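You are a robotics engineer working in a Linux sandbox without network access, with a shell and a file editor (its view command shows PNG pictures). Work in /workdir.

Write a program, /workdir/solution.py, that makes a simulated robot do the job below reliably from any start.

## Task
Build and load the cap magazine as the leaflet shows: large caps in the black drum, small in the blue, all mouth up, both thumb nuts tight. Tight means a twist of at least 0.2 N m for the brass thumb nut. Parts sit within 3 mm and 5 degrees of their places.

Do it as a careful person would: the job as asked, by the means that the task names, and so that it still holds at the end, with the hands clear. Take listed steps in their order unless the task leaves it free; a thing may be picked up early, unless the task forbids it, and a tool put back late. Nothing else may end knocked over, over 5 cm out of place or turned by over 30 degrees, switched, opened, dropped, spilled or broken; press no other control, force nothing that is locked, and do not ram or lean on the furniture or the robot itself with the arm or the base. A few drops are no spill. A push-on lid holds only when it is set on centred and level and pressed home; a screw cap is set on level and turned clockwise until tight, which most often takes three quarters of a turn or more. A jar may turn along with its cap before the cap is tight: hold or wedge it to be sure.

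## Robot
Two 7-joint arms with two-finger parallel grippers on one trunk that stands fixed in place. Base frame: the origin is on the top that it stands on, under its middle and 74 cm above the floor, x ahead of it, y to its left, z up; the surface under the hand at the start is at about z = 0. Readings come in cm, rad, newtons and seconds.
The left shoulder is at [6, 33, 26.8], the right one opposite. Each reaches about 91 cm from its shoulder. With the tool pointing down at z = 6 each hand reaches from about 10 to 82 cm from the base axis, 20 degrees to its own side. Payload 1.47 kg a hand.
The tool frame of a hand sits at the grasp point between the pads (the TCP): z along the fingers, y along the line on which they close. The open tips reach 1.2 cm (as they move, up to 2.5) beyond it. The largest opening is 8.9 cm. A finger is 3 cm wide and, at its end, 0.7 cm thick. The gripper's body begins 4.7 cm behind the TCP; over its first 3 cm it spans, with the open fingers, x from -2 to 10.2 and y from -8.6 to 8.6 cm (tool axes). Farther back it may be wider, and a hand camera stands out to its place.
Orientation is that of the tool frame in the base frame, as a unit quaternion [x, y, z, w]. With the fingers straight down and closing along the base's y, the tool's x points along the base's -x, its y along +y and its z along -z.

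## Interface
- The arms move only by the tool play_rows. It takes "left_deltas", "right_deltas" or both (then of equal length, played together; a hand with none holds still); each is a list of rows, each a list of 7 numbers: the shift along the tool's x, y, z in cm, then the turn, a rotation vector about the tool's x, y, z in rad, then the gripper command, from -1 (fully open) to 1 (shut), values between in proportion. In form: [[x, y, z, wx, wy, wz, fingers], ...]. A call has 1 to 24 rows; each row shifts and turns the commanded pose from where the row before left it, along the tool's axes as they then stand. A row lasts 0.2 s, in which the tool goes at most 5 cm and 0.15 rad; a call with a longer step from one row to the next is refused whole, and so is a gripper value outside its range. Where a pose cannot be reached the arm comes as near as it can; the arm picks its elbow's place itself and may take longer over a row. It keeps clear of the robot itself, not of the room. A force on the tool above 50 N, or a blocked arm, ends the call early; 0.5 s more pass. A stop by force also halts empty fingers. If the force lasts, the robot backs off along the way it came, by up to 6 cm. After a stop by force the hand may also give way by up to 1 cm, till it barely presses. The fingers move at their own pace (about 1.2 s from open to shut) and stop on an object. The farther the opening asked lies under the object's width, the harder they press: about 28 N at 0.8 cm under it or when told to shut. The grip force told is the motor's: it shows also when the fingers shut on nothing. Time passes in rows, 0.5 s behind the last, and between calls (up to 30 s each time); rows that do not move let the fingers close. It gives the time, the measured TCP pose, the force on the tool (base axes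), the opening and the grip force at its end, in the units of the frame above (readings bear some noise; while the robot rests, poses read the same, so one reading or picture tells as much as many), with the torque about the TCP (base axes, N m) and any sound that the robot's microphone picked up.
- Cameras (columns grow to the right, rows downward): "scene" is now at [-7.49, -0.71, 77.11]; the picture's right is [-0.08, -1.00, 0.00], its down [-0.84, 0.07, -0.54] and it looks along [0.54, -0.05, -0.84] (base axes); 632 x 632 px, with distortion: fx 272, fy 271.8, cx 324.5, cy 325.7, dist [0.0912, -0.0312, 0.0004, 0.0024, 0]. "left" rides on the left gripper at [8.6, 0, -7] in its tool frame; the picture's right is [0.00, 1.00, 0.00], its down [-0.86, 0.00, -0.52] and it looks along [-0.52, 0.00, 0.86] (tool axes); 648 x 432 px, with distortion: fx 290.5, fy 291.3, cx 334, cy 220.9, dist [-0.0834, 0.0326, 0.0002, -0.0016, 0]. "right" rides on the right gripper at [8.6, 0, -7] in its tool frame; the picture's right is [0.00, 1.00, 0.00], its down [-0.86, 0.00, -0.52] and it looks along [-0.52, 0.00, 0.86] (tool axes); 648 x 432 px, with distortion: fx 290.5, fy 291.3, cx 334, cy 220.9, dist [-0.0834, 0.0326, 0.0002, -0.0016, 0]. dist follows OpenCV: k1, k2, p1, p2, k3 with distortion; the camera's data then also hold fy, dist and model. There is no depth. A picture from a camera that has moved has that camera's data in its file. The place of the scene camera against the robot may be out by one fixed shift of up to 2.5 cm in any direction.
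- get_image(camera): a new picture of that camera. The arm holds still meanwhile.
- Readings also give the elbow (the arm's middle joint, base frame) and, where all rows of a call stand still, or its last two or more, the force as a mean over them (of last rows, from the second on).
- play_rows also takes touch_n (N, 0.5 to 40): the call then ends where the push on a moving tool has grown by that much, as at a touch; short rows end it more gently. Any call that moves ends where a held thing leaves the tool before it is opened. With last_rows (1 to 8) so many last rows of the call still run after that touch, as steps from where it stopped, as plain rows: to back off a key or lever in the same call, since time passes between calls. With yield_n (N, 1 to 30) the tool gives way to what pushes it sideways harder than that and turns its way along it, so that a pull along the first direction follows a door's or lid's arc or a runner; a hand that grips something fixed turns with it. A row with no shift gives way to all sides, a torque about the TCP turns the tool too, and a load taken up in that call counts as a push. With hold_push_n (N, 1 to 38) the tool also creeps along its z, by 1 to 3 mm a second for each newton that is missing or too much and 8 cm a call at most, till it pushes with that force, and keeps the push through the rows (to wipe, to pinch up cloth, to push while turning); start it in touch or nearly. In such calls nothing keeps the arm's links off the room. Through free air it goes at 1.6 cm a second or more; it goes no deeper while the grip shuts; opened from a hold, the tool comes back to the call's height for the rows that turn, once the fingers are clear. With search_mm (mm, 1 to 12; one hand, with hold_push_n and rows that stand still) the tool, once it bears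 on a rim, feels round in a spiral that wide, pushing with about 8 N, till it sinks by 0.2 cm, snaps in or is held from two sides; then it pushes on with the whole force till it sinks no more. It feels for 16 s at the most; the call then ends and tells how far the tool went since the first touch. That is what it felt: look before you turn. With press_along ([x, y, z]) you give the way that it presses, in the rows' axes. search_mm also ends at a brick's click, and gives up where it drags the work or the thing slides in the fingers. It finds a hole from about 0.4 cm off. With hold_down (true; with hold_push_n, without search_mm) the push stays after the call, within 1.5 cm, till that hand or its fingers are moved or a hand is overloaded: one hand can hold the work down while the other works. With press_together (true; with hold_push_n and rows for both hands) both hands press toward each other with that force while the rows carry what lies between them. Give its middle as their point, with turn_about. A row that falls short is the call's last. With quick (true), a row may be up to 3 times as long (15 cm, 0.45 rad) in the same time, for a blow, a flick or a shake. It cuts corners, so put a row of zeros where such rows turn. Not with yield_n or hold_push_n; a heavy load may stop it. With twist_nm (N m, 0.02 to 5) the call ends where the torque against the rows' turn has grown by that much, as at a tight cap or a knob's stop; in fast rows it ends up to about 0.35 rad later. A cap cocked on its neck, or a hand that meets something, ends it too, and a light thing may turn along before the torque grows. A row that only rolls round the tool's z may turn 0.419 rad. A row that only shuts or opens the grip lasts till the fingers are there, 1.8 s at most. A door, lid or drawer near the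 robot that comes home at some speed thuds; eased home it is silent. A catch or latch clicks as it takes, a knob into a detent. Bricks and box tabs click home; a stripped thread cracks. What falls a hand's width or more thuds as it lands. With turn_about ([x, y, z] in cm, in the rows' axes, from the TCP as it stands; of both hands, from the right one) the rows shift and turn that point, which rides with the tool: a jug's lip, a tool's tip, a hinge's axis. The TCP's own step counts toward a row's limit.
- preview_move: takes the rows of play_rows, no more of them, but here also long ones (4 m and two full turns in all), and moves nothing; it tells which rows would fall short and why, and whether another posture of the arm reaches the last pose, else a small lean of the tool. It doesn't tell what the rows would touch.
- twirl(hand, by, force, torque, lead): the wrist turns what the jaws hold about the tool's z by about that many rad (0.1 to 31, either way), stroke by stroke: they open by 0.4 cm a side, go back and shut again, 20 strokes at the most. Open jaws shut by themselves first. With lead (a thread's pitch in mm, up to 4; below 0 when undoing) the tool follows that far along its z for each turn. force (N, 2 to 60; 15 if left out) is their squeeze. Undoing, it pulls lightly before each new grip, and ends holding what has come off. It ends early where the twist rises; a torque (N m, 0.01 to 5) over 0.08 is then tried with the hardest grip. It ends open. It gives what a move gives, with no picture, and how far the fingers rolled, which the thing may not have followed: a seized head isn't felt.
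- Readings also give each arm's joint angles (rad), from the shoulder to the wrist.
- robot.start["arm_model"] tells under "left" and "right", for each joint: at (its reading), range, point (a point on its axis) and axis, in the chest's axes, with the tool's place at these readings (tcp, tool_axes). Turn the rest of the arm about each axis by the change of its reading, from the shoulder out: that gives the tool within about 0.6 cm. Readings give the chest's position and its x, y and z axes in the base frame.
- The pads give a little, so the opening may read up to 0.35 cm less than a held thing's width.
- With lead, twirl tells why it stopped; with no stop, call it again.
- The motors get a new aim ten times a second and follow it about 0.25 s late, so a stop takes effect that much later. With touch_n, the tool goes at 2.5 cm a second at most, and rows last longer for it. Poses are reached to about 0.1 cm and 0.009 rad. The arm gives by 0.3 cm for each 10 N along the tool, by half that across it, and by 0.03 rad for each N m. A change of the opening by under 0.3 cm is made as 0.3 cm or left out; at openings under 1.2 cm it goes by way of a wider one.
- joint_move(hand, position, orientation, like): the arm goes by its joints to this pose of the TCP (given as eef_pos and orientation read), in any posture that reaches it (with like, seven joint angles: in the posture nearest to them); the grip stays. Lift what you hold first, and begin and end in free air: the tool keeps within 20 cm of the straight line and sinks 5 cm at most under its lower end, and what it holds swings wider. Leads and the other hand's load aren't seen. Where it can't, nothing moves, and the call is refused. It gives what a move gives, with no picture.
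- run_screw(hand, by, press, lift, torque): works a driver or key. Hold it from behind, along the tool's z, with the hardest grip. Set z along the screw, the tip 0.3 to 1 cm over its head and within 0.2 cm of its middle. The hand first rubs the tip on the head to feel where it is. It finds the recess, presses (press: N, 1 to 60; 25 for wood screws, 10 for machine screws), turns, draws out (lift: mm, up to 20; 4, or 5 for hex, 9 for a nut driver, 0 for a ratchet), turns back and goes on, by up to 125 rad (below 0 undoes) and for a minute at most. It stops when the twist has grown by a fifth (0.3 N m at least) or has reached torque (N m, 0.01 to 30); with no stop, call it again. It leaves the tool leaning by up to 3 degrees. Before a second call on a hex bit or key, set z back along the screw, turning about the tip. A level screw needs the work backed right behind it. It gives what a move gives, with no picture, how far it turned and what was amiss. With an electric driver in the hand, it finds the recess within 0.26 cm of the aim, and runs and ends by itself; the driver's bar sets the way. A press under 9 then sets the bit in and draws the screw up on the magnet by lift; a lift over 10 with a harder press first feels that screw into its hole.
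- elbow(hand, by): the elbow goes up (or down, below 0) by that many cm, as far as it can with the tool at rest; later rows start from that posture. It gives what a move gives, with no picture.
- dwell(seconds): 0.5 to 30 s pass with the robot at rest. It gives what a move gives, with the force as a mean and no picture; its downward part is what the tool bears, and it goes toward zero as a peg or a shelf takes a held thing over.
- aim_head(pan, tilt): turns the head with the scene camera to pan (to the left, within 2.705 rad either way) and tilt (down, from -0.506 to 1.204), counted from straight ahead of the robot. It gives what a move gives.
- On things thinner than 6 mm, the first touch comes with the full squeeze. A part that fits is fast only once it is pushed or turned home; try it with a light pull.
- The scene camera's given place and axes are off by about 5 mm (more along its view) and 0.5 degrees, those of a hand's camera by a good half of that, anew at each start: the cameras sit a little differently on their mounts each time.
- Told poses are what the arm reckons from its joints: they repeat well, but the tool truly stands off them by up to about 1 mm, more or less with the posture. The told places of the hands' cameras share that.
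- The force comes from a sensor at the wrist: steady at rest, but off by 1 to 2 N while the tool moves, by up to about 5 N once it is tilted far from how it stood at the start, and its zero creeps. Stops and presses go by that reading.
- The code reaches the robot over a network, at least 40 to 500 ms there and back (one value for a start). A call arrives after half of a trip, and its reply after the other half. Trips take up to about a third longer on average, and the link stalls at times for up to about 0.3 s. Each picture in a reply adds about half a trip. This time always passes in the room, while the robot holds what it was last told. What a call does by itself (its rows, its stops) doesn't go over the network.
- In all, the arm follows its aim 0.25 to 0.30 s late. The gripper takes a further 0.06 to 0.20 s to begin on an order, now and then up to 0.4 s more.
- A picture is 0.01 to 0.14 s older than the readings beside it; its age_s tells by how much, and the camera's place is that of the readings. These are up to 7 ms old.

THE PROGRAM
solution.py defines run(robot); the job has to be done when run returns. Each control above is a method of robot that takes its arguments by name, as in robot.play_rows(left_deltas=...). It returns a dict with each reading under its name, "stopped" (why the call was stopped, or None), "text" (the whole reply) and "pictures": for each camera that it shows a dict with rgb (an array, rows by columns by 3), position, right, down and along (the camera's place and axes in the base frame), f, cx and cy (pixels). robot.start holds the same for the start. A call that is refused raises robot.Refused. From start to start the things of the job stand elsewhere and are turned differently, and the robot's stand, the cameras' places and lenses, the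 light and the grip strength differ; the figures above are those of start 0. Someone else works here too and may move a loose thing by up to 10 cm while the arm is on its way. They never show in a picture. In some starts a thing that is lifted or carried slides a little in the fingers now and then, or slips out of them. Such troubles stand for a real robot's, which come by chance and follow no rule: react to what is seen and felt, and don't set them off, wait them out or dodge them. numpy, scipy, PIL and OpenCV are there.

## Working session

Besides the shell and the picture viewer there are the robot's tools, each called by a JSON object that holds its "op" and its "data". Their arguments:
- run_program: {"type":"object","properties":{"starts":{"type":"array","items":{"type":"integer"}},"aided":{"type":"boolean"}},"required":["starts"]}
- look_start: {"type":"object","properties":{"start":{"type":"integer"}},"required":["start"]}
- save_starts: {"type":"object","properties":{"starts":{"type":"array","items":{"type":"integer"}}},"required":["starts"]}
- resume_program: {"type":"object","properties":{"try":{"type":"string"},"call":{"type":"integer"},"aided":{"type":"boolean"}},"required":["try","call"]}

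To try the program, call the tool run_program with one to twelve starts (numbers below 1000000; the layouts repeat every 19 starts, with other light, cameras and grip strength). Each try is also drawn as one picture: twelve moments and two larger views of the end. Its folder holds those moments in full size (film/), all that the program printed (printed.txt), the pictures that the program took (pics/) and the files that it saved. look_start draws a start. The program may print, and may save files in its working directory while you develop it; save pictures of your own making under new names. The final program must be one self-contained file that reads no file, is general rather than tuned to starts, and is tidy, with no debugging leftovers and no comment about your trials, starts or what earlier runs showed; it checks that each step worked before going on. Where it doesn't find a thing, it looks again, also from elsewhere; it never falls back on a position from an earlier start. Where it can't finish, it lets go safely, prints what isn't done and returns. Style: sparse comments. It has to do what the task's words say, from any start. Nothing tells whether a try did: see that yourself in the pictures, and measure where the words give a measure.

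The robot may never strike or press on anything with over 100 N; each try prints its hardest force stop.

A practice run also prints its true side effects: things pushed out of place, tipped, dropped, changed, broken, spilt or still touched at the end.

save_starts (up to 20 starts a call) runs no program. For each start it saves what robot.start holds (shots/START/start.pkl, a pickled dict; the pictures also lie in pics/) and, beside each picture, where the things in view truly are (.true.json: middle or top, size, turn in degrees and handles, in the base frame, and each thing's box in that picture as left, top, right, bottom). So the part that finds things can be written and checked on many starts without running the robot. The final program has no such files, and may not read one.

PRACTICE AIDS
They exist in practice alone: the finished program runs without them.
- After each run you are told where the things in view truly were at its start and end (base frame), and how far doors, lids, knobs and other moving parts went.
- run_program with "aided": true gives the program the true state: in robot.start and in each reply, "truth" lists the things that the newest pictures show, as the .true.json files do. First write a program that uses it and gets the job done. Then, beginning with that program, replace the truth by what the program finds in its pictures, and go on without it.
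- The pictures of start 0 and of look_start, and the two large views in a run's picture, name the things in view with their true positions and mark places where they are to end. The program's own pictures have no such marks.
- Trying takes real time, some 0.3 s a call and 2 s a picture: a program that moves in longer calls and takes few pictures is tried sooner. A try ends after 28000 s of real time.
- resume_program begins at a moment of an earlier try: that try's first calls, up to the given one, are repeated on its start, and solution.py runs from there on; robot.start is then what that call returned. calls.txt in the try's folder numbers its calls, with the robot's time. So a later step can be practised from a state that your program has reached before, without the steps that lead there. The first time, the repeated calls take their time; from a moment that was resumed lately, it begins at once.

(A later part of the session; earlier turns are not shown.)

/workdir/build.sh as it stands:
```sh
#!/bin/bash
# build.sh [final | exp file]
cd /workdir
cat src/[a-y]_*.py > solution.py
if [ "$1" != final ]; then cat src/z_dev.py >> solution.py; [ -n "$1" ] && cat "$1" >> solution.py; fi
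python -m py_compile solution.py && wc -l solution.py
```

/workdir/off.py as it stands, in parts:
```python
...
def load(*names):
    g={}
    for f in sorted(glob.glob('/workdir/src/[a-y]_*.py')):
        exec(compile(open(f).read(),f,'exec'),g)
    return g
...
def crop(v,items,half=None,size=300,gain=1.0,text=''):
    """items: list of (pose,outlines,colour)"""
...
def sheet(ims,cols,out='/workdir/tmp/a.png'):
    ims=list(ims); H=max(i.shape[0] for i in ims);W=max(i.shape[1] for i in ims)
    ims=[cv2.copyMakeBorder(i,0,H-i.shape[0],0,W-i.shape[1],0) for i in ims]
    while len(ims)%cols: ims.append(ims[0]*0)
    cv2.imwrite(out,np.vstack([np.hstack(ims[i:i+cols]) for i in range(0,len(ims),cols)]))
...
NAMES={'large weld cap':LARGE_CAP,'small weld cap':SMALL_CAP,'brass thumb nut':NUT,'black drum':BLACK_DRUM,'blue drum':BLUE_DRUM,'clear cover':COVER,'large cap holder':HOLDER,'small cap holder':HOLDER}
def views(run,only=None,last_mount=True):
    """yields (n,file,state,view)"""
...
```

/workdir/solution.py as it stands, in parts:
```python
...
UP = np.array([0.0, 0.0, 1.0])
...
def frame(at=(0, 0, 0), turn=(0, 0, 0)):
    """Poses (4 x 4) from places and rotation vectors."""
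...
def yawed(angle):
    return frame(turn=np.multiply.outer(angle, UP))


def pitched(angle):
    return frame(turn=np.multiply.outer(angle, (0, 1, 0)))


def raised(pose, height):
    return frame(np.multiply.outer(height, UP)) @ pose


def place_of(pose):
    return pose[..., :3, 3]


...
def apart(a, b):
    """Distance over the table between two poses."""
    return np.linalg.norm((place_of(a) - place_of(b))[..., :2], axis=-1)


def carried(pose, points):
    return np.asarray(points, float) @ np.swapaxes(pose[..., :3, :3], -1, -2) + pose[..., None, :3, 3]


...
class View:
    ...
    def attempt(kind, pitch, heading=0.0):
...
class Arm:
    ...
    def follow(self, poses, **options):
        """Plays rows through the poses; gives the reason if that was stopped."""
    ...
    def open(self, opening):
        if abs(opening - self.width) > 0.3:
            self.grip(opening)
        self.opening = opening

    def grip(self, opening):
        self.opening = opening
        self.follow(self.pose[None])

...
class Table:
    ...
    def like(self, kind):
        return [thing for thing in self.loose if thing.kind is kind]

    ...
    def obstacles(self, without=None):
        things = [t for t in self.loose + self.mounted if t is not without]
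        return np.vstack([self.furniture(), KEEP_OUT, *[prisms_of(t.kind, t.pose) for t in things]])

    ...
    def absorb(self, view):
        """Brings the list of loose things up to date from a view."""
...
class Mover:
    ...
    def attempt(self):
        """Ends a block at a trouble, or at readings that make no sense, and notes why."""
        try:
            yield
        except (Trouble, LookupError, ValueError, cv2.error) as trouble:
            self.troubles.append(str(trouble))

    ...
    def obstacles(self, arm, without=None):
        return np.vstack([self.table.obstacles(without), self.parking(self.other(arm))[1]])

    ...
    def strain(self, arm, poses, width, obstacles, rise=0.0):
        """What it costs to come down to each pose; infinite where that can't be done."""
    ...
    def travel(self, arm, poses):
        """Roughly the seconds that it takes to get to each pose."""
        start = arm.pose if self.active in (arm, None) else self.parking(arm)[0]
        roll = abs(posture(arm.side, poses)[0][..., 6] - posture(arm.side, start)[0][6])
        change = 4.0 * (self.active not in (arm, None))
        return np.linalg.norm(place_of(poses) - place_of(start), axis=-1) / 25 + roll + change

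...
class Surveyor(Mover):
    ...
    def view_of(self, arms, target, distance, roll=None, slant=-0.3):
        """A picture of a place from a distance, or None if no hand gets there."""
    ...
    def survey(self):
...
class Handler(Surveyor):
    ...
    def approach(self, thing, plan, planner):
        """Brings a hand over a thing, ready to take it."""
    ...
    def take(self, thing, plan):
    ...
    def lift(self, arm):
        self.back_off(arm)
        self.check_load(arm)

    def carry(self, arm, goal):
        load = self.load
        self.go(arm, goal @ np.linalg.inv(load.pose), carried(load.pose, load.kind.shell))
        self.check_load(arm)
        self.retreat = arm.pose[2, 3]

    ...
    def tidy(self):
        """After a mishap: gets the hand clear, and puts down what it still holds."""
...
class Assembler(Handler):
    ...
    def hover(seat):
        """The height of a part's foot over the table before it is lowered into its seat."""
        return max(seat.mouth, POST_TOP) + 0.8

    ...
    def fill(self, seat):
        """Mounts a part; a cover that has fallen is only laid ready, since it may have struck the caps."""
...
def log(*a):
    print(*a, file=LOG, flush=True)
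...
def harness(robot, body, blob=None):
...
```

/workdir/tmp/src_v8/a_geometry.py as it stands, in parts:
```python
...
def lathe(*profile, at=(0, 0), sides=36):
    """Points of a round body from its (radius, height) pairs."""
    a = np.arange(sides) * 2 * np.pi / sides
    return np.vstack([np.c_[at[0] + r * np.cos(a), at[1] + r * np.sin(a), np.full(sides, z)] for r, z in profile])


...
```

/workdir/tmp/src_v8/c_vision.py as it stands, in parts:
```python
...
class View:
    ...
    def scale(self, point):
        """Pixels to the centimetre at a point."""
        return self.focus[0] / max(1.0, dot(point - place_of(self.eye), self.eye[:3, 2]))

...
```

```bash
cd /workdir; sed -i "/G\['gleams'\]/d" tmp/mock.py; cat > tmp/e_drops.py <<'EOF'
def run(robot):
    def body(job):
        rng = np.random.default_rng(int(abs(robot.start['left_eef_pos'][0]) * 1000))
        job.survey(); tb = job.table; S = tb.seats
        job.fill(S[0]); job.fill(S[1])
        for k in (2, 8, 7, 13, 3, 9, 6, 12, 4, 10, 5, 11):
            seat = S[k]
            with job.attempt():
                job.tidy()
                parts = sorted([t for t in tb.like(seat.kind) if t.on_table and t.upright and not t.disturbed], key=lambda t: apart(t.pose, job.active.pose))
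                planner = partial(job.plan, seat=seat)
                pick = next(((t, p) for t in parts for p in [planner(t)] if p and p.end is not None), None)
                if pick is None: continue
                thing, plan = job.approach(*pick, planner); arm = plan.arm
                if plan.end is None: continue
                job.take(thing, plan); job.lift(arm)
                post = S[0 if k < 8 else 1].pose
                for _ in range(60):
                    mode = rng.integers(3)
                    at = place_of(seat.pose) + np.r_[rng.normal(0, (0.35, 0.6, 0.5)[mode], 2), 0]
                    if mode == 2: at = at + (place_of(post) - place_of(seat.pose)) * rng.uniform(0.3, 0.8)
                    at[2] = rng.uniform(5.2, 6.5) + 1.2 * (mode == 2)
                    tilt = rng.choice([0, rng.uniform(-0.9, 0.9)])
                    goal = frame(at) @ yawed(rng.uniform(0, 6.28)) @ pitched(tilt) 
                    tool = goal @ np.linalg.inv(job.load.pose)
                    if job.strain(arm, tool[None], arm.width + 2.0, job.obstacles(arm))[0] < 1.0 and job.travel(arm, tool) < 3: break
                else:
                    goal = raised(plan.end, job.hover(seat) - plan.end[2, 3])
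                job.carry(arm, goal)
                arm.grip(seat.kind.width + 1.6); arm.follow(np.array([arm.pose] * 5)); job.load = None; job.retreat = None
                near = place_of(goal) * (1, 1, 0) + 3 * UP; ns = []
                for roll in (-1.8, 0.0, 1.8):
                    view = job.view_of([arm], near, 17, roll, 0.0)
                    if view: ns.append(job.robot.n); tb.absorb(view)
                odd = [(t['name'][:5], np.round(carried(np.linalg.inv(tb.bench), [t['centre']])[0], 1).tolist(), t['tilt']) for t in job.robot.truth if 'weld' in t['name'] and t['centre'][2] > 1.5]
                log('  DROPPED', k, ns, near.round(2).tolist(), odd)
    harness(robot, body)
EOF
./build.sh tmp/e_drops.py; python -c "import ast;ast.parse(open('solution.py').read())"
```

```text
2113 solution.py
```

{"op": "run_program", "data": {"starts": [115,116,117,118,119,120,121,124], "aided": true}}

```text
start 115: the program ran to its end; ended at 513 s after 265 calls; force stops 0; side effects: none; picture: runs/036_start115/film.png
truly, at the start (base frame, cm): black drum middle [40.3, 3.1, 1.3], turned -160.0 degrees; large weld cap middle [11.3, -13.5, 1.0], turned -154.0 degrees; large weld cap middle [37.2, 15.5, 1.0], turned 147.0 degrees; large weld cap middle [7.6, 8.4, 1.0], turned -51.0 degrees; large weld cap middle [12.5, 6.9, 1.0], turned -94.0 degrees; large weld cap middle [30.8, 0.4, 1.0], turned 36.0 degrees; large weld cap middle [26.5, -35.7, 1.0], turned 41.0 degrees; blue drum middle [46.9, -37.0, 1.3], turned -84.0 degrees; small weld cap middle [21.8, -32.8, 0.8], turned -49.0 degrees; small weld cap middle [17.5, -15.3, 0.8], turned 179.0 degrees; small weld cap middle [28.5, -31.6, 0.8], turned 154.0 degrees; small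 weld cap middle [18.1, -28.4, 0.8], turned -137.0 degrees; small weld cap middle [39.0, -34.8, 0.8], turned 129.0 degrees; clear cover middle [44.6, -17.6, 1.6], turned -95.0 degrees; brass thumb nut middle [16.4, -11.0, 0.9], turned 1.0 degrees; large cap holder middle [23.5, 4.5, 0.8], turned -90.0 degrees
truly, at the end (base frame, cm): black drum middle [30.0, -12.4, 2.7], turned -150.0 degrees; large weld cap middle [29.9, -8.8, 2.7], turned 104.0 degrees; large weld cap middle [32.8, -10.8, 3.5], turned -14.0 degrees; large weld cap middle [26.9, -14.2, 2.7], turned -12.0 degrees; large weld cap middle [26.9, -10.6, 2.7], turned -176.0 degrees; large weld cap middle [43.1, -19.2, 1.3], turned -168.0 degrees; large weld cap middle [30.0, -16.0, 2.7], turned 102.0 degrees; blue drum middle [30.0, -23.6, 2.7], turned -30.0 degrees; small weld cap middle [27.4, -27.3, 3.5], turned 51.0 degrees; small weld cap middle [30.0, -20.0, 2.7], turned -108.0 degrees; small weld cap middle [33.1, -21.7, 3.2], turned -106.0 degrees; small weld cap middle [17.6, -49.1, 0.8], turned 69.0 degrees; small weld cap middle [30.1, -27.3, 3.1], turned 126.0 degrees; small weld cap middle [28.4, -20.6, 3.5], turned -175.0 degrees; clear cover middle [44.6, -17.6, 1.6], turned -95.0 degrees; brass thumb nut middle [16.4, -11.0, 0.9], turned 1.0 degrees
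Not done: 2 x large cap not mounted; 4 x small cap not mounted; 1 x cover not mounted; 2 x thumb nut not mounted. Last trouble: []
t 512.9 troubles {}

start 116: the program ran to its end; ended at 612 s after 260 calls; force stops 0; side effects: none; picture: runs/036_start116/film.png
truly, at the start (base frame, cm): black drum middle [45.6, 9.0, 1.3], turned 180.0 degrees; large weld cap middle [22.7, -5.8, 1.0], turned 1.0 degrees; large weld cap middle [45.2, 20.8, 1.0], turned 128.0 degrees; large weld cap middle [37.1, 17.0, 1.0], turned 123.0 degrees; large weld cap middle [35.7, 5.9, 1.0], turned 34.0 degrees; large weld cap middle [14.2, 15.5, 1.0], turned -175.0 degrees; large weld cap middle [14.5, -12.1, 1.0], turned -38.0 degrees; blue drum middle [43.9, -44.4, 1.3], turned 82.0 degrees; small weld cap middle [43.2, -33.1, 0.8], turned -118.0 degrees; small weld cap middle [28.3, -26.9, 0.8], turned -121.0 degrees; small weld cap middle [48.4, -29.0, 0.8], turned -54.0 degrees; small weld cap middle [27.0, -6.8, 0.8], turned 82.0 degrees; clear cover middle [50.6, -11.4, 1.6], turned -102.0 degrees; brass thumb nut middle [22.0, -26.1, 0.9], turned -112.0 degrees; brass thumb nut middle [19.4, -33.3, 0.9], turned -133.0 degrees; large cap holder middle [28.5, 9.5, 0.8], turned -90.0 degrees
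truly, at the end (base frame, cm): black drum middle [35.0, -7.4, 2.7], turned 150.0 degrees; large weld cap middle [33.3, -10.5, 3.9], turned -141.0 degrees; large weld cap middle [45.2, 20.8, 1.0], turned 128.0 degrees; large weld cap middle [31.9, -5.6, 2.7], turned 96.0 degrees; large weld cap middle [28.0, 2.2, 0.8], turned -138.0 degrees; large weld cap middle [38.2, -5.7, 3.2], turned 174.0 degrees; large weld cap middle [38.0, -9.2, 3.2], turned -38.0 degrees; blue drum middle [35.0, -18.6, 2.7], turned 150.0 degrees; small weld cap middle [31.9, -17.9, 3.5], turned 19.0 degrees; small weld cap middle [38.1, -16.8, 2.8], turned -133.0 degrees; small weld cap middle [39.0, -21.4, 3.5], turned 14.0 degrees; small weld cap middle [35.0, -14.9, 3.1], turned -70.0 degrees; small weld cap middle [33.7, -20.5, 3.7], turned -22.0 degrees; small weld cap middle [31.9, -20.4, 2.8], turned -59.0 degrees; clear cover middle [50.6, -11.4, 1.6], turned -102.0 degrees; brass thumb nut middle [22.0, -26.1, 0.9], turned -112.0 degrees
Not done: 4 x large cap not mounted; 3 x small cap not mounted; 1 x cover not mounted; 2 x thumb nut not mounted. Last trouble: []
t 612.2 troubles {}

start 117: the program ran to its end; ended at 571 s after 267 calls; force stops 0; side effects: none; picture: runs/036_start117/film.png
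truly, at the start (base frame, cm): black drum middle [44.0, 26.0, 1.3], turned 15.0 degrees; large weld cap middle [13.8, 4.8, 1.0], turned -55.0 degrees; large weld cap middle [46.3, 38.5, 1.0], turned -27.0 degrees; large weld cap middle [19.1, 29.7, 1.0], turned 9.0 degrees; large weld cap middle [35.3, 35.6, 1.0], turned 22.0 degrees; large weld cap middle [37.1, -18.2, 1.0], turned 89.0 degrees; large weld cap middle [21.8, -19.2, 1.0], turned -159.0 degrees; blue drum middle [48.2, -15.8, 1.3], turned 1.0 degrees; small weld cap middle [46.9, -30.1, 0.8], turned 89.0 degrees; small weld cap middle [22.8, -6.2, 0.8], turned -26.0 degrees; small weld cap middle [21.3, 2.7, 0.8], turned 46.0 degrees; small weld cap middle [11.3, -23.9, 0.8], turned 12.0 degrees; small weld cap middle [16.5, -3.9, 0.8], turned -38.0 degrees; small weld cap middle [39.8, -22.5, 0.8], turned 34.0 degrees; clear cover middle [47.1, 2.3, 1.6], turned -94.0 degrees; brass thumb nut middle [13.3, 0.0, 0.9], turned -3.0 degrees
truly, at the end (base frame, cm): black drum middle [35.0, 7.6, 2.7], turned -31.0 degrees; large weld cap middle [38.1, 5.8, 2.7], turned 57.0 degrees; large weld cap middle [36.7, 9.8, 3.9], turned -111.0 degrees; large weld cap middle [31.9, 9.4, 2.7], turned -130.0 degrees; large weld cap middle [32.1, 6.0, 3.5], turned -63.0 degrees; large weld cap middle [33.9, 4.2, 3.9], turned 130.0 degrees; large weld cap middle [34.9, 11.0, 3.5], turned 8.0 degrees; blue drum middle [35.0, -3.6, 2.7], turned -30.0 degrees; small weld cap middle [38.1, -5.4, 2.8], turned 96.0 degrees; small weld cap middle [35.0, -7.2, 2.7], turned -133.0 degrees; small weld cap middle [33.6, -2.2, 3.5], turned 117.0 degrees; small weld cap middle [31.9, -1.8, 2.8], turned 12.0 degrees; small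 weld cap middle [38.2, -0.6, 3.5], turned 99.0 degrees; small weld cap middle [35.5, -28.3, 0.8], turned 36.0 degrees; clear cover middle [47.1, 2.3, 1.6], turned -94.0 degrees; brass thumb nut middle [13.3, 0.0, 0.9], turned -3.0 degrees
Not done: 4 x large cap not mounted; 3 x small cap not mounted; 1 x cover not mounted; 2 x thumb nut not mounted. Last trouble: ['the small cap is not where it was']
t 571.3 troubles {'the small cap is not where it was': 1}

start 118: the program ran to its end; ended at 585 s after 253 calls; force stops 0; side effects: none; picture: runs/036_start118/film.png
truly, at the start (base frame, cm): black drum middle [45.0, 18.3, 1.3], turned -19.0 degrees; large weld cap middle [24.9, 8.1, 1.0], turned 82.0 degrees; large weld cap middle [43.7, 27.2, 1.0], turned -145.0 degrees; large weld cap middle [17.7, 2.7, 1.0], turned 96.0 degrees; large weld cap middle [34.1, 12.0, 1.0], turned -121.0 degrees; large weld cap middle [19.8, -3.8, 1.0], turned -150.0 degrees; large weld cap middle [13.9, 3.2, 1.0], turned 95.0 degrees; blue drum middle [49.1, -24.5, 1.3], turned 65.0 degrees; small weld cap middle [24.4, -11.0, 0.8], turned 160.0 degrees; small weld cap middle [21.1, -15.4, 0.8], turned 58.0 degrees; small weld cap middle [34.4, -37.3, 0.8], turned 61.0 degrees; small weld cap middle [28.3, -15.6, 0.8], turned 97.0 degrees; small weld cap middle [7.3, -17.4, 0.8], turned 43.0 degrees; small weld cap middle [13.2, -15.8, 0.8], turned 41.0 degrees; clear cover middle [49.9, -4.0, 1.6], turned -102.0 degrees; brass thumb nut middle [25.5, -1.4, 0.9], turned 58.0 degrees
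truly, at the end (base frame, cm): black drum middle [35.0, 2.6, 2.7], turned -30.0 degrees; large weld cap middle [35.0, 6.3, 3.2], turned 167.0 degrees; large weld cap middle [36.2, 4.9, 3.7], turned 113.0 degrees; large weld cap middle [38.1, 0.8, 2.7], turned 56.0 degrees; large weld cap middle [32.3, 2.5, 3.9], turned 147.0 degrees; large weld cap middle [35.0, -1.0, 2.7], turned 79.0 degrees; large weld cap middle [31.8, 4.5, 3.1], turned -109.0 degrees; blue drum middle [35.0, -8.6, 2.7], turned 90.0 degrees; small weld cap middle [24.5, -3.6, 0.6], turned -62.0 degrees; small weld cap middle [18.3, -23.7, 0.6], turned -20.0 degrees; small weld cap middle [38.1, -16.5, 0.8], turned -6.0 degrees; small weld cap middle [34.4, -11.0, 3.7], turned 39.0 degrees; small weld cap middle [32.4, -8.1, 3.7], turned -20.0 degrees; small weld cap middle [30.9, -7.3, 3.7], turned 119.0 degrees; clear cover middle [49.9, -4.0, 1.6], turned -102.0 degrees; brass thumb nut middle [25.5, -1.4, 0.9], turned 58.0 degrees
Not done: 4 x large cap not mounted; 6 x small cap not mounted; 1 x cover not mounted; 2 x thumb nut not mounted. Last trouble: ['the small cap is not where it was']
t 584.7 troubles {'the small cap is not where it was': 1}

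start 119: the program ran to its end; ended at 500 s after 285 calls; force stops 0; side effects: none; picture: runs/036_start119/film.png
truly, at the start (base frame, cm): black drum middle [49.6, 14.7, 1.3], turned 93.0 degrees; large weld cap middle [36.3, 16.1, 1.0], turned 28.0 degrees; large weld cap middle [33.0, 28.7, 1.0], turned -63.0 degrees; large weld cap middle [26.5, 1.4, 1.0], turned -176.0 degrees; large weld cap middle [29.7, 32.8, 1.0], turned 15.0 degrees; large weld cap middle [23.9, -13.2, 1.0], turned 81.0 degrees; large weld cap middle [18.3, -4.2, 1.0], turned -144.0 degrees; blue drum middle [52.7, -27.1, 1.3], turned 104.0 degrees; small weld cap middle [22.8, 6.2, 0.8], turned 137.0 degrees; small weld cap middle [14.8, -16.2, 0.8], turned -42.0 degrees; small weld cap middle [20.6, -11.4, 0.8], turned 52.0 degrees; small weld cap middle [21.5, -22.1, 0.8], turned -112.0 degrees; small weld cap middle [19.0, -26.0, 0.8], turned 160.0 degrees; small weld cap middle [13.3, -5.9, 0.8], turned 20.0 degrees; clear cover middle [50.5, -4.1, 1.6], turned -79.0 degrees; brass thumb nut middle [37.3, 37.3, 0.9], turned -74.0 degrees
truly, at the end (base frame, cm): black drum middle [35.0, 2.6, 2.7], turned 90.0 degrees; large weld cap middle [31.9, 4.4, 2.7], turned 158.0 degrees; large weld cap middle [31.8, 0.8, 2.7], turned -64.0 degrees; large weld cap middle [35.0, 6.2, 2.7], turned -168.0 degrees; large weld cap middle [38.1, 4.4, 2.7], turned -138.0 degrees; large weld cap middle [35.0, -1.0, 2.7], turned 112.0 degrees; large weld cap middle [38.1, 0.8, 2.7], turned 171.0 degrees; blue drum middle [35.0, -8.6, 2.7], turned 150.0 degrees; small weld cap middle [33.6, -5.6, 3.5], turned -153.0 degrees; small weld cap middle [29.5, -11.2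, 2.0], turned 8.0 degrees; small weld cap middle [33.6, -11.2, 3.5], turned 159.0 degrees; small weld cap middle [31.8, -6.9, 3.1], turned 15.0 degrees; small weld cap middle [38.2, -10.4, 2.9], turned 173.0 degrees; small weld cap middle [38.1, -6.8, 2.7], turned 119.0 degrees; clear cover middle [50.5, -4.1, 1.6], turned -79.0 degrees; brass thumb nut middle [37.3, 37.3, 0.9], turned -74.0 degrees
Not done: 4 x small cap not mounted; 1 x cover not mounted; 2 x thumb nut not mounted. Last trouble: ['the blue drum is not where it was']
t 500.2 troubles {'the fingers did not close well on a blue': 1, 'the blue drum is not where it was': 1}

start 120: the program ran to its end; ended at 516 s after 278 calls; force stops 0; side effects: none; picture: runs/036_start120/film.png
truly, at the start (base frame, cm): black drum middle [47.2, 15.5, 1.3], turned -76.0 degrees; large weld cap middle [27.1, 4.7, 1.0], turned 58.0 degrees; large weld cap middle [35.8, 27.0, 1.0], turned -6.0 degrees; large weld cap middle [41.7, 7.0, 1.0], turned 76.0 degrees; large weld cap middle [23.6, -11.1, 1.0], turned 39.0 degrees; large weld cap middle [43.4, -0.3, 1.0], turned 91.0 degrees; blue drum middle [44.4, -30.7, 1.3], turned 161.0 degrees; small weld cap middle [42.5, -22.0, 0.8], turned 162.0 degrees; small weld cap middle [16.6, -16.5, 0.8], turned 47.0 degrees; small weld cap middle [20.7, -27.7, 0.8], turned -35.0 degrees; small weld cap middle [20.0, -15.6, 0.8], turned 44.0 degrees; small weld cap middle [48.8, -42.4, 0.8], turned -29.0 degrees; small weld cap middle [19.4, -8.2, 0.8], turned -152.0 degrees; clear cover middle [51.7, -8.5, 1.6], turned -94.0 degrees; brass thumb nut middle [26.3, -18.5, 0.9], turned 46.0 degrees; brass thumb nut middle [17.1, -0.8, 0.9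], turned 67.0 degrees
truly, at the end (base frame, cm): black drum middle [35.0, -2.4, 2.7], turned -90.0 degrees; large weld cap middle [38.2, -5.2, 3.9], turned 165.0 degrees; large weld cap middle [31.9, -4.2, 2.7], turned 19.0 degrees; large weld cap middle [37.9, -0.7, 3.5], turned 115.0 degrees; large weld cap middle [32.0, 0.5, 3.9], turned -149.0 degrees; large weld cap middle [35.0, -6.0, 2.7], turned 96.0 degrees; large weld cap middle [37.6, 1.5, 3.7], turned 134.0 degrees; blue drum middle [35.0, -13.6, 2.7], turned -151.0 degrees; small weld cap middle [36.6, -12.3, 3.7], turned -88.0 degrees; small weld cap middle [32.0, -15.4, 3.1], turned -108.0 degrees; small weld cap middle [31.0, -13.0, 3.5], turned 128.0 degrees; small weld cap middle [45.6, -17.5, 0.6], turned -46.0 degrees; small weld cap middle [37.9, -15.4, 3.4], turned -148.0 degrees; small weld cap middle [35.0, -10.0, 2.7], turned -126.0 degrees; clear cover middle [51.7, -8.5, 1.6], turned -94.0 degrees; brass thumb nut middle [26.3, -18.5, 0.9], turned 46.0 degrees
Not done: 3 x large cap not mounted; 5 x small cap not mounted; 1 x cover not mounted; 2 x thumb nut not mounted. Last trouble: []
t 515.8 troubles {}

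start 121: the program ran to its end; ended at 534 s after 278 calls; force stops 0; side effects: none; picture: runs/036_start121/film.png
truly, at the start (base frame, cm): black drum middle [48.6, 27.3, 1.3], turned -38.0 degrees; large weld cap middle [37.7, 29.2, 1.0], turned -156.0 degrees; large weld cap middle [36.9, 38.9, 1.0], turned -158.0 degrees; large weld cap middle [20.0, -6.8, 1.0], turned 152.0 degrees; large weld cap middle [21.5, 8.5, 1.0], turned 68.0 degrees; large weld cap middle [16.0, 10.7, 1.0], turned 86.0 degrees; large weld cap middle [19.9, 32.5, 1.0], turned 97.0 degrees; blue drum middle [48.5, -11.3, 1.3], turned -171.0 degrees; small weld cap middle [15.8, -22.4, 0.8], turned 166.0 degrees; small weld cap middle [24.7, -25.9, 0.8], turned -11.0 degrees; small weld cap middle [33.9, 20.8, 0.8], turned 151.0 degrees; small weld cap middle [43.8, -25.9, 0.8], turned -123.0 degrees; clear cover middle [49.2, 7.5, 1.6], turned -90.0 degrees; brass thumb nut middle [23.2, 14.0, 0.9], turned 124.0 degrees; brass thumb nut middle [26.8, 1.9, 0.9], turned -123.0 degrees; leaflet middle [68.3, 10.9, 13.3], turned -86.0 degrees
truly, at the end (base frame, cm): black drum middle [35.0, 12.6, 2.7], turned -89.0 degrees; large weld cap middle [31.9, 14.4, 2.7], turned -28.0 degrees; large weld cap middle [38.1, 14.5, 2.7], turned 154.0 degrees; large weld cap middle [35.0, 16.2, 2.7], turned 145.0 degrees; large weld cap middle [35.5, 11.5, 5.0], turned -32.0 degrees; large weld cap middle [24.4, 8.9, 0.8], turned 77.0 degrees; large weld cap middle [31.9, 10.7, 2.7], turned 78.0 degrees; blue drum middle [35.0, 1.4, 2.7], turned -149.0 degrees; small weld cap middle [31.2, 0.6, 3.7], turned -65.0 degrees; small weld cap middle [38.1, 3.2, 2.7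], turned 95.0 degrees; small weld cap middle [34.3, -1.3, 3.7], turned 39.0 degrees; small weld cap middle [33.2, 2.2, 3.7], turned -19.0 degrees; small weld cap middle [41.1, 6.2, 2.0], turned -131.0 degrees; small weld cap middle [38.3, -0.4, 3.0], turned -89.0 degrees; clear cover middle [49.2, 7.5, 1.6], turned -90.0 degrees; brass thumb nut middle [23.2, 14.0, 0.9], turned 124.0 degrees
Not done: 1 x large cap not mounted; 5 x small cap not mounted; 1 x cover not mounted; 2 x thumb nut not mounted. Last trouble: ['the fingers did not close well on a large cap']
t 533.9 troubles {'the fingers did not close well on a larg': 1}

start 124: the program ran to its end; ended at 488 s after 259 calls; force stops 0; side effects: none; picture: runs/036_start124/film.png
truly, at the start (base frame, cm): black drum middle [51.3, 16.0, 1.3], turned 42.0 degrees; large weld cap middle [27.8, -2.9, 1.0], turned -138.0 degrees; large weld cap middle [39.4, 21.9, 1.0], turned -111.0 degrees; large weld cap middle [27.3, -9.0, 1.0], turned 30.0 degrees; large weld cap middle [20.9, 23.6, 1.0], turned -14.0 degrees; large weld cap middle [14.2, -4.3, 1.0], turned -88.0 degrees; large weld cap middle [20.3, 7.9, 1.0], turned -132.0 degrees; blue drum middle [45.8, -28.1, 1.3], turned -67.0 degrees; small weld cap middle [28.3, -42.7, 0.8], turned -136.0 degrees; small weld cap middle [12.7, -25.1, 0.8], turned 72.0 degrees; clear cover middle [51.6, -5.5, 1.6], turned -85.0 degrees; brass thumb nut middle [21.5, 0.9, 0.9], turned -170.0 degrees; brass thumb nut middle [43.9, -41.6, 0.9], turned -98.0 degrees; large cap holder middle [28.5, 14.5, 0.8], turned -90.0 degrees; small cap holder middle [28.5, -30.5, 0.7], turned -90.0 degrees; leaflet middle [71.0, -11.2, 13.3], turned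 -88.0 degrees
truly, at the end (base frame, cm): black drum middle [35.0, -2.4, 2.7], turned 29.0 degrees; large weld cap middle [27.8, -3.0, 1.0], turned -138.0 degrees; large weld cap middle [31.9, -4.1, 2.7], turned -92.0 degrees; large weld cap middle [35.0, -5.9, 2.7], turned 8.0 degrees; large weld cap middle [38.1, -0.6, 2.7], turned -94.0 degrees; large weld cap middle [33.1, -0.7, 3.7], turned 27.0 degrees; large weld cap middle [38.1, -4.3, 3.1], turned -130.0 degrees; blue drum middle [35.0, -13.6, 2.7], turned -31.0 degrees; small weld cap middle [28.3, -42.7, 0.8], turned -136.0 degrees; small weld cap middle [32.1, -15.3, 3.3], turned -63.0 degrees; small weld cap middle [31.9, -11.7, 2.7], turned -76.0 degrees; small weld cap middle [38.1, -15.4, 2.7], turned 101.0 degrees; small weld cap middle [38.1, -11.9, 2.7], turned -61.0 degrees; small weld cap middle [35.1, -10.0, 3.1], turned 54.0 degrees; clear cover middle [51.6, -5.5, 1.6], turned -85.0 degrees; brass thumb nut middle [21.5, 0.9, 0.9], turned -170.0 degrees
Not done: 2 x large cap not mounted; 3 x small cap not mounted; 1 x cover not mounted; 2 x thumb nut not mounted. Last trouble: ['the fingers did not close well on a small cap']
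t 487.6 troubles {'the large cap is not where it was': 1, 'the fingers did not close well on a smal': 1}
```

```bash
cd /workdir; for d in runs/036*; do echo $d; grep DROPPED $d/log.txt | tail -1 | cut -c1-520; done; python - <<'EOF'
import pickle
S=pickle.load(open('/workdir/runs/036_start116/states.pkl','rb'))
s=list(S.values())[-1]
print(s['truth'][1])
EOF
grep -v "^\[" runs/036_start119/log.txt | head -40 | cut -c1-200
```

```text
runs/036_start115
  DROPPED 5 [260, 262, 264] [30.95, -11.83, 3.0] [('large', [-0.1, 9.2, 2.7], 12), ('large', [2.8, 7.2, 3.5], 109), ('large', [-3.1, 3.8, 2.7], 0), ('large', [-3.1, 7.4, 2.7], 0), ('large', [0.0, 2.0, 2.7], 0), ('small', [-2.6, -9.3, 3.5], 90), ('small', [0.0, -2.0, 2.7], 0), ('small', [3.1, -3.7, 3.2], 51), ('small', [0.1, -9.3, 3.1], 41), ('small', [-1.6, -2.6, 3.5], 90)]
runs/036_start116
  DROPPED 11 [255, 257, 259] [38.06, -20.03, 3.0] [('large', [-1.7, 2.5, 3.9], 0), ('large', [-3.1, 7.4, 2.7], 0), ('large', [3.2, 7.3, 3.2], 41), ('large', [3.0, 3.8, 3.2], 41), ('small', [-3.0, -4.9, 3.5], 90), ('small', [3.2, -3.8, 2.8], 13), ('small', [4.1, -8.4, 3.5], 90), ('small', [0.1, -1.9, 3.1], 40), ('small', [-1.2, -7.5, 3.7], 0), ('small', [-3.0, -7.4, 2.8], 8)]
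runs/036_start117
  DROPPED 11 [261, 263, 265] [38.85, -5.32, 3.0] [('large', [3.0, 3.9, 2.7], 0), ('large', [1.6, 7.9, 3.9], 0), ('large', [-3.2, 7.5, 2.7], 6), ('large', [-3.0, 4.1, 3.5], 93), ('large', [-1.2, 2.3, 3.9], 0), ('large', [-0.2, 9.1, 3.5], 109), ('small', [3.0, -7.3, 2.8], 13), ('small', [-0.1, -9.1, 2.7], 1), ('small', [-1.5, -4.1, 3.5], 82), ('small', [-3.2, -3.7, 2.8], 11), ('small', [3.1, -2.5, 3.5], 90)]
runs/036_start118
  DROPPED 11 [248, 250, 252] [36.13, -10.36, 3.0] [('large', [-0.0, 9.4, 3.2], 40), ('large', [1.2, 8.0, 3.7], 82), ('large', [3.1, 3.9, 2.7], 3), ('large', [-2.7, 5.6, 3.9], 0), ('large', [-0.0, 2.1, 2.7], 0), ('large', [-3.2, 7.6, 3.1], 43), ('small', [-0.6, -7.9, 3.7], 0), ('small', [-2.6, -5.0, 3.7], 0), ('small', [-4.1, -4.2, 3.7], 180)]
runs/036_start119
  DROPPED 11 [280, 282, 284] [37.77, -9.79, 3.0] [('large', [-3.0, 7.5, 2.7], 0), ('large', [-3.1, 3.9, 2.7], 6), ('large', [0.1, 9.3, 2.7], 0), ('large', [3.2, 7.5, 2.7], 0), ('large', [0.1, 2.1, 2.7], 0), ('large', [3.2, 3.9, 2.7], 0), ('small', [-1.3, -2.5, 3.5], 90), ('small', [-5.5, -8.1, 2.0], 90), ('small', [-1.4, -8.1, 3.5], 90), ('small', [-3.2, -3.8, 3.1], 44), ('small', [3.2, -7.3, 2.9], 28), ('small', [3.1, -3.7, 2.7], 0)]
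runs/036_start120
  DROPPED 11 [273, 275, 277] [36.2, -14.42, 3.0] [('large', [3.2, 2.8, 3.9], 0), ('large', [-3.1, 3.8, 2.7], 0), ('large', [2.9, 7.3, 3.5], 91), ('large', [-3.0, 8.5, 3.9], 0), ('large', [0.0, 2.0, 2.7], 0), ('large', [2.6, 9.5, 3.7], 90), ('small', [1.6, -4.3, 3.7], 0), ('small', [-3.0, -7.4, 3.1], 37), ('small', [-4.0, -5.0, 3.5], 90), ('small', [2.9, -7.4, 3.4], 105), ('small', [0.0, -2.0, 2.7], 0)]
runs/036_start121
  DROPPED 11 [272, 274, 276] [38.31, -0.29, 3.0] [('large', [-3.2, 7.4, 2.7], 0), ('large', [3.0, 7.5, 2.7], 0), ('large', [-0.1, 9.2, 2.7], 0), ('large', [0.4, 4.5, 5.0], 0), ('large', [-3.2, 3.7, 2.7], 0), ('small', [-3.9, -6.4, 3.7], 0), ('small', [3.0, -3.8, 2.7], 0), ('small', [-0.8, -8.3, 3.7], 0), ('small', [-1.9, -4.8, 3.7], 0), ('small', [6.0, -0.8, 2.0], 90), ('small', [3.2, -7.4, 3.0], 38)]
runs/036_start124
  DROPPED 11 [254, 256, 258] [38.49, -15.36, 3.0] [('large', [-3.1, 3.9, 2.7], 6), ('large', [0.0, 2.1, 2.7], 1), ('large', [3.1, 7.4, 2.7], 1), ('large', [-1.9, 7.3, 3.7], 90), ('large', [3.1, 3.7, 3.1], 39), ('small', [-2.9, -7.3, 3.3], 126), ('small', [-3.1, -3.7, 2.7], 0), ('small', [3.1, -7.4, 2.7], 0), ('small', [3.1, -3.9, 2.7], 0), ('small', [0.1, -2.0, 3.1], 40)]
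{'name': 'large weld cap', 'centre': [33.3, -10.5, 3.9], 'size': [1.6, 1.6, 2.0], 'yaw': -141.0, 'tilt': 0, 'foot_top_z': [2.9, 4.9]}
  calibrate 20 [34.94 -3.08  0.  ] yaw 0.1 tilt 0.0 {'left': (array([-0.04, -0.03,  0.  ]), array([ 0.09,  0.09, -0.25]), array([-0.13,  0.2 ,  0.34])), 'right': (array([0.04, 0.03, 0.  ]), array([0.0
  absorb: [0, 1, 1, 0, 0, 2, 3] odd [] unseen 1055
  absorb: [1, 1, 1, 1, 1, 2, 3] odd [] unseen 975
  absorb: [1, 1, 1, 2, 1, 5, 3] odd [] unseen 907
  absorb: [1, 1, 1, 2, 1, 5, 6] odd [] unseen 887
  absorb: [1, 1, 1, 2, 1, 5, 6] odd [] unseen 865
  absorb: [1, 1, 1, 2, 1, 5, 6] odd [] unseen 855
  absorb: [1, 1, 1, 2, 1, 5, 6] odd [] unseen 594
  absorb: [1, 1, 1, 2, 1, 6, 6] odd [] unseen 532
  absorb: [1, 1, 1, 2, 1, 6, 6] odd [] unseen 508
  absorb: [1, 1, 1, 2, 2, 6, 6] odd [] unseen 359
  leaflet [26.63  1.6  -0.  ] yaw 1.5 tilt 0.0
    blue drum [ 52.75 -27.15   0.  ] yaw -0.0 tilt 0.0 0.62
    cap holder [28.37 19.45 -0.  ] yaw -179.9 tilt 0.0 0.53
    cover [50.39 -4.2   0.  ] yaw 11.7 tilt 0.0 0.73
    thumb nut [40.71 14.47 -0.  ] yaw -0.0 tilt 0.0 0.63
    large cap [36.16 15.99  0.  ] yaw -0.0 tilt 0.0 0.66
    large cap [26.36  1.33  0.  ] yaw -0.0 tilt 0.0 0.66
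    black drum [49.49 14.69  0.  ] yaw -0.0 tilt 0.0 0.65
    cap holder [ 28.51 -25.45  -0.  ] yaw 0.2 tilt 0.0 0.51
    large cap [18.25 -4.27  0.  ] yaw -0.0 tilt 0.0 0.59
    small cap [ 20.57 -11.5   -0.  ] yaw -0.0 tilt 0.0 0.61
    small cap [13.22 -5.93 -0.  ] yaw -0.0 tilt 0.0 0.6
    small cap [22.8   6.17  0.  ] yaw -0.0 tilt 0.0 0.6
    large cap [ 23.85 -13.31   0.  ] yaw -0.0 tilt 0.0 0.77
    small cap [ 14.69 -16.36   0.  ] yaw -0.0 tilt 0.0 0.8
    small cap [ 21.47 -22.19   0.  ] yaw -0.0 tilt 0.0 0.7
    small cap [ 18.98 -26.12   0.  ] yaw -0.0 tilt 0.0 0.64
    thumb nut [37.3  37.21 -0.  ] yaw -0.0 tilt 0.0 0.44
    large cap [29.64 32.61  0.  ] yaw -0.0 tilt 0.0 0.56
    large cap [32.96 28.53  0.  ] yaw -0.0 tilt 0.0 0.54
=== fill black drum [34.94  2.52  1.4 ] yaw 0.1 tilt 0.0
  plan black drum [49.49 14.69  1.3 ] ('right', np.float64(0.24), '[49.49 14.69  3.99] yaw -120.0 tilt 0.0', '')
  absorb: [1, 1, 1, 2, 2, 6, 6] odd [] unseen 359
  examine black drum [49.54 14.65  0.  ] yaw 2.7 tilt 0.0 0.78 moved 0.06 TRUE black drum d=[ 0.06  0.05 -0.  ] dyaw 0.3 tilt 0
  plan black drum [49.54 14.65  1.3 ] ('right', np.float64(0.05), '[49.54 14.65  3.99] yaw -117.3 tilt 0.0', '')
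  held black drum fit shift [-0.   -0.    0.09] 0.3 TRUE black drum d=[0.05 0.08 0.02] dyaw -0.0 tilt 0
  confirm True ['TRUE black drum d=[0.06 0.08 0.  ] dyaw -0.1 tilt 0'] []
=== fill blue drum [34.95 -8.68  1.4 ] yaw 0.1 tilt 0.0
  plan blue drum [ 52.75 -27.15   1.3 ] ('right', np.float64(0.49), '[ 52.75 -27.15   3.99] yaw -165.0 tilt 0.0', '')
```

```bash
cd /workdir; cat > tmp/t1.py <<'EOF'
# dataset: for each drop three views (cached), the true state of the dropped cap
import sys; sys.path.insert(0,'/workdir')
from off import *
import re, ast
CASES=[]
for d in sorted(glob.glob('runs/036*')):
    S=pickle.load(open(d+'/states.pkl','rb')); prev=[]
    for l in open(d+'/log.txt'):
        m=re.match(r'\s+DROPPED (\d+) (\[.*?\]) (\[.*?\])',l)
        if not m: continue
        k,ns,near=int(m[1]),ast.literal_eval(m[2]),np.array(ast.literal_eval(m[3]))
        if len(ns)<2: continue
        caps={}
        for n in ns:
            for t in S[n]['truth']:
                if 'weld' in t['name'] and t['centre'][2]>1.5: caps[tuple(t['centre'])]=t
        caps=list(caps.values()); name='large weld cap' if k<8 else 'small weld cap'
        new=[t for t in caps if t['name']==name and not any(np.linalg.norm(np.subtract(t['centre'],p['centre']))<.25 for p in prev)]
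        if new:
            t=min(new,key=lambda t:np.linalg.norm(np.subtract(t['centre'],near)))
            CASES.append(dict(run=d[5:],k=k,ns=ns,near=near,t=t,others=[c for c in caps if c is not t]))
        prev=caps
pickle.dump(CASES,open('tmp/t1.pkl','wb'))
import collections
print(len(CASES),collections.Counter((c['t']['name'][:5],round(c['t']['tilt']/10)*10,c['t']['centre'][2]) for c in CASES))
ims=[]
for c in CASES:
    t=c['t']
    if t['tilt']<20 and t['centre'][2]<2.95: continue
    kind=NAMES[t['name']]
    for n,f,s,v in views(c['run'],set(c['ns'])):
        ims.append(crop(v,[(frame(t['centre']),[lathe((.02,0),(.01,.02))],(0,255,0))],half=2.4*v.scale(np.array(t['centre'])),size=100,gain=1.2,text=f"{c['run'][-3:]} {c['k']} {t['tilt']}\n{t['centre'][2]}" if n==c['ns'][0] else ''))
sheet(ims,15)
EOF
python tmp/t1.py
```

```text
84 Counter({('large', 0, 2.7): 19, ('small', 90, 3.5): 9, ('small', 0, 2.7): 8, ('small', 0, 3.7): 8, ('large', 0, 3.9): 6, ('large', 10, 2.7): 4, ('small', 40, 3.1): 4, ('small', 10, 2.8): 4, ('large', 40, 3.2): 3, ('large', 110, 3.5): 2, ('large', 90, 3.5): 2, ('large', 40, 3.1): 2, ('small', 90, 2.0): 2, ('large', 90, 3.7): 2, ('small', 50, 3.2): 1, ('large', 80, 3.7): 1, ('small', 30, 2.9): 1, ('small', 100, 3.4): 1, ('large', 0, 5.0): 1, ('large', 20, 3.0): 1, ('small', 40, 3.0): 1, ('small', 50, 3.1): 1, ('small', 130, 3.3): 1})
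```

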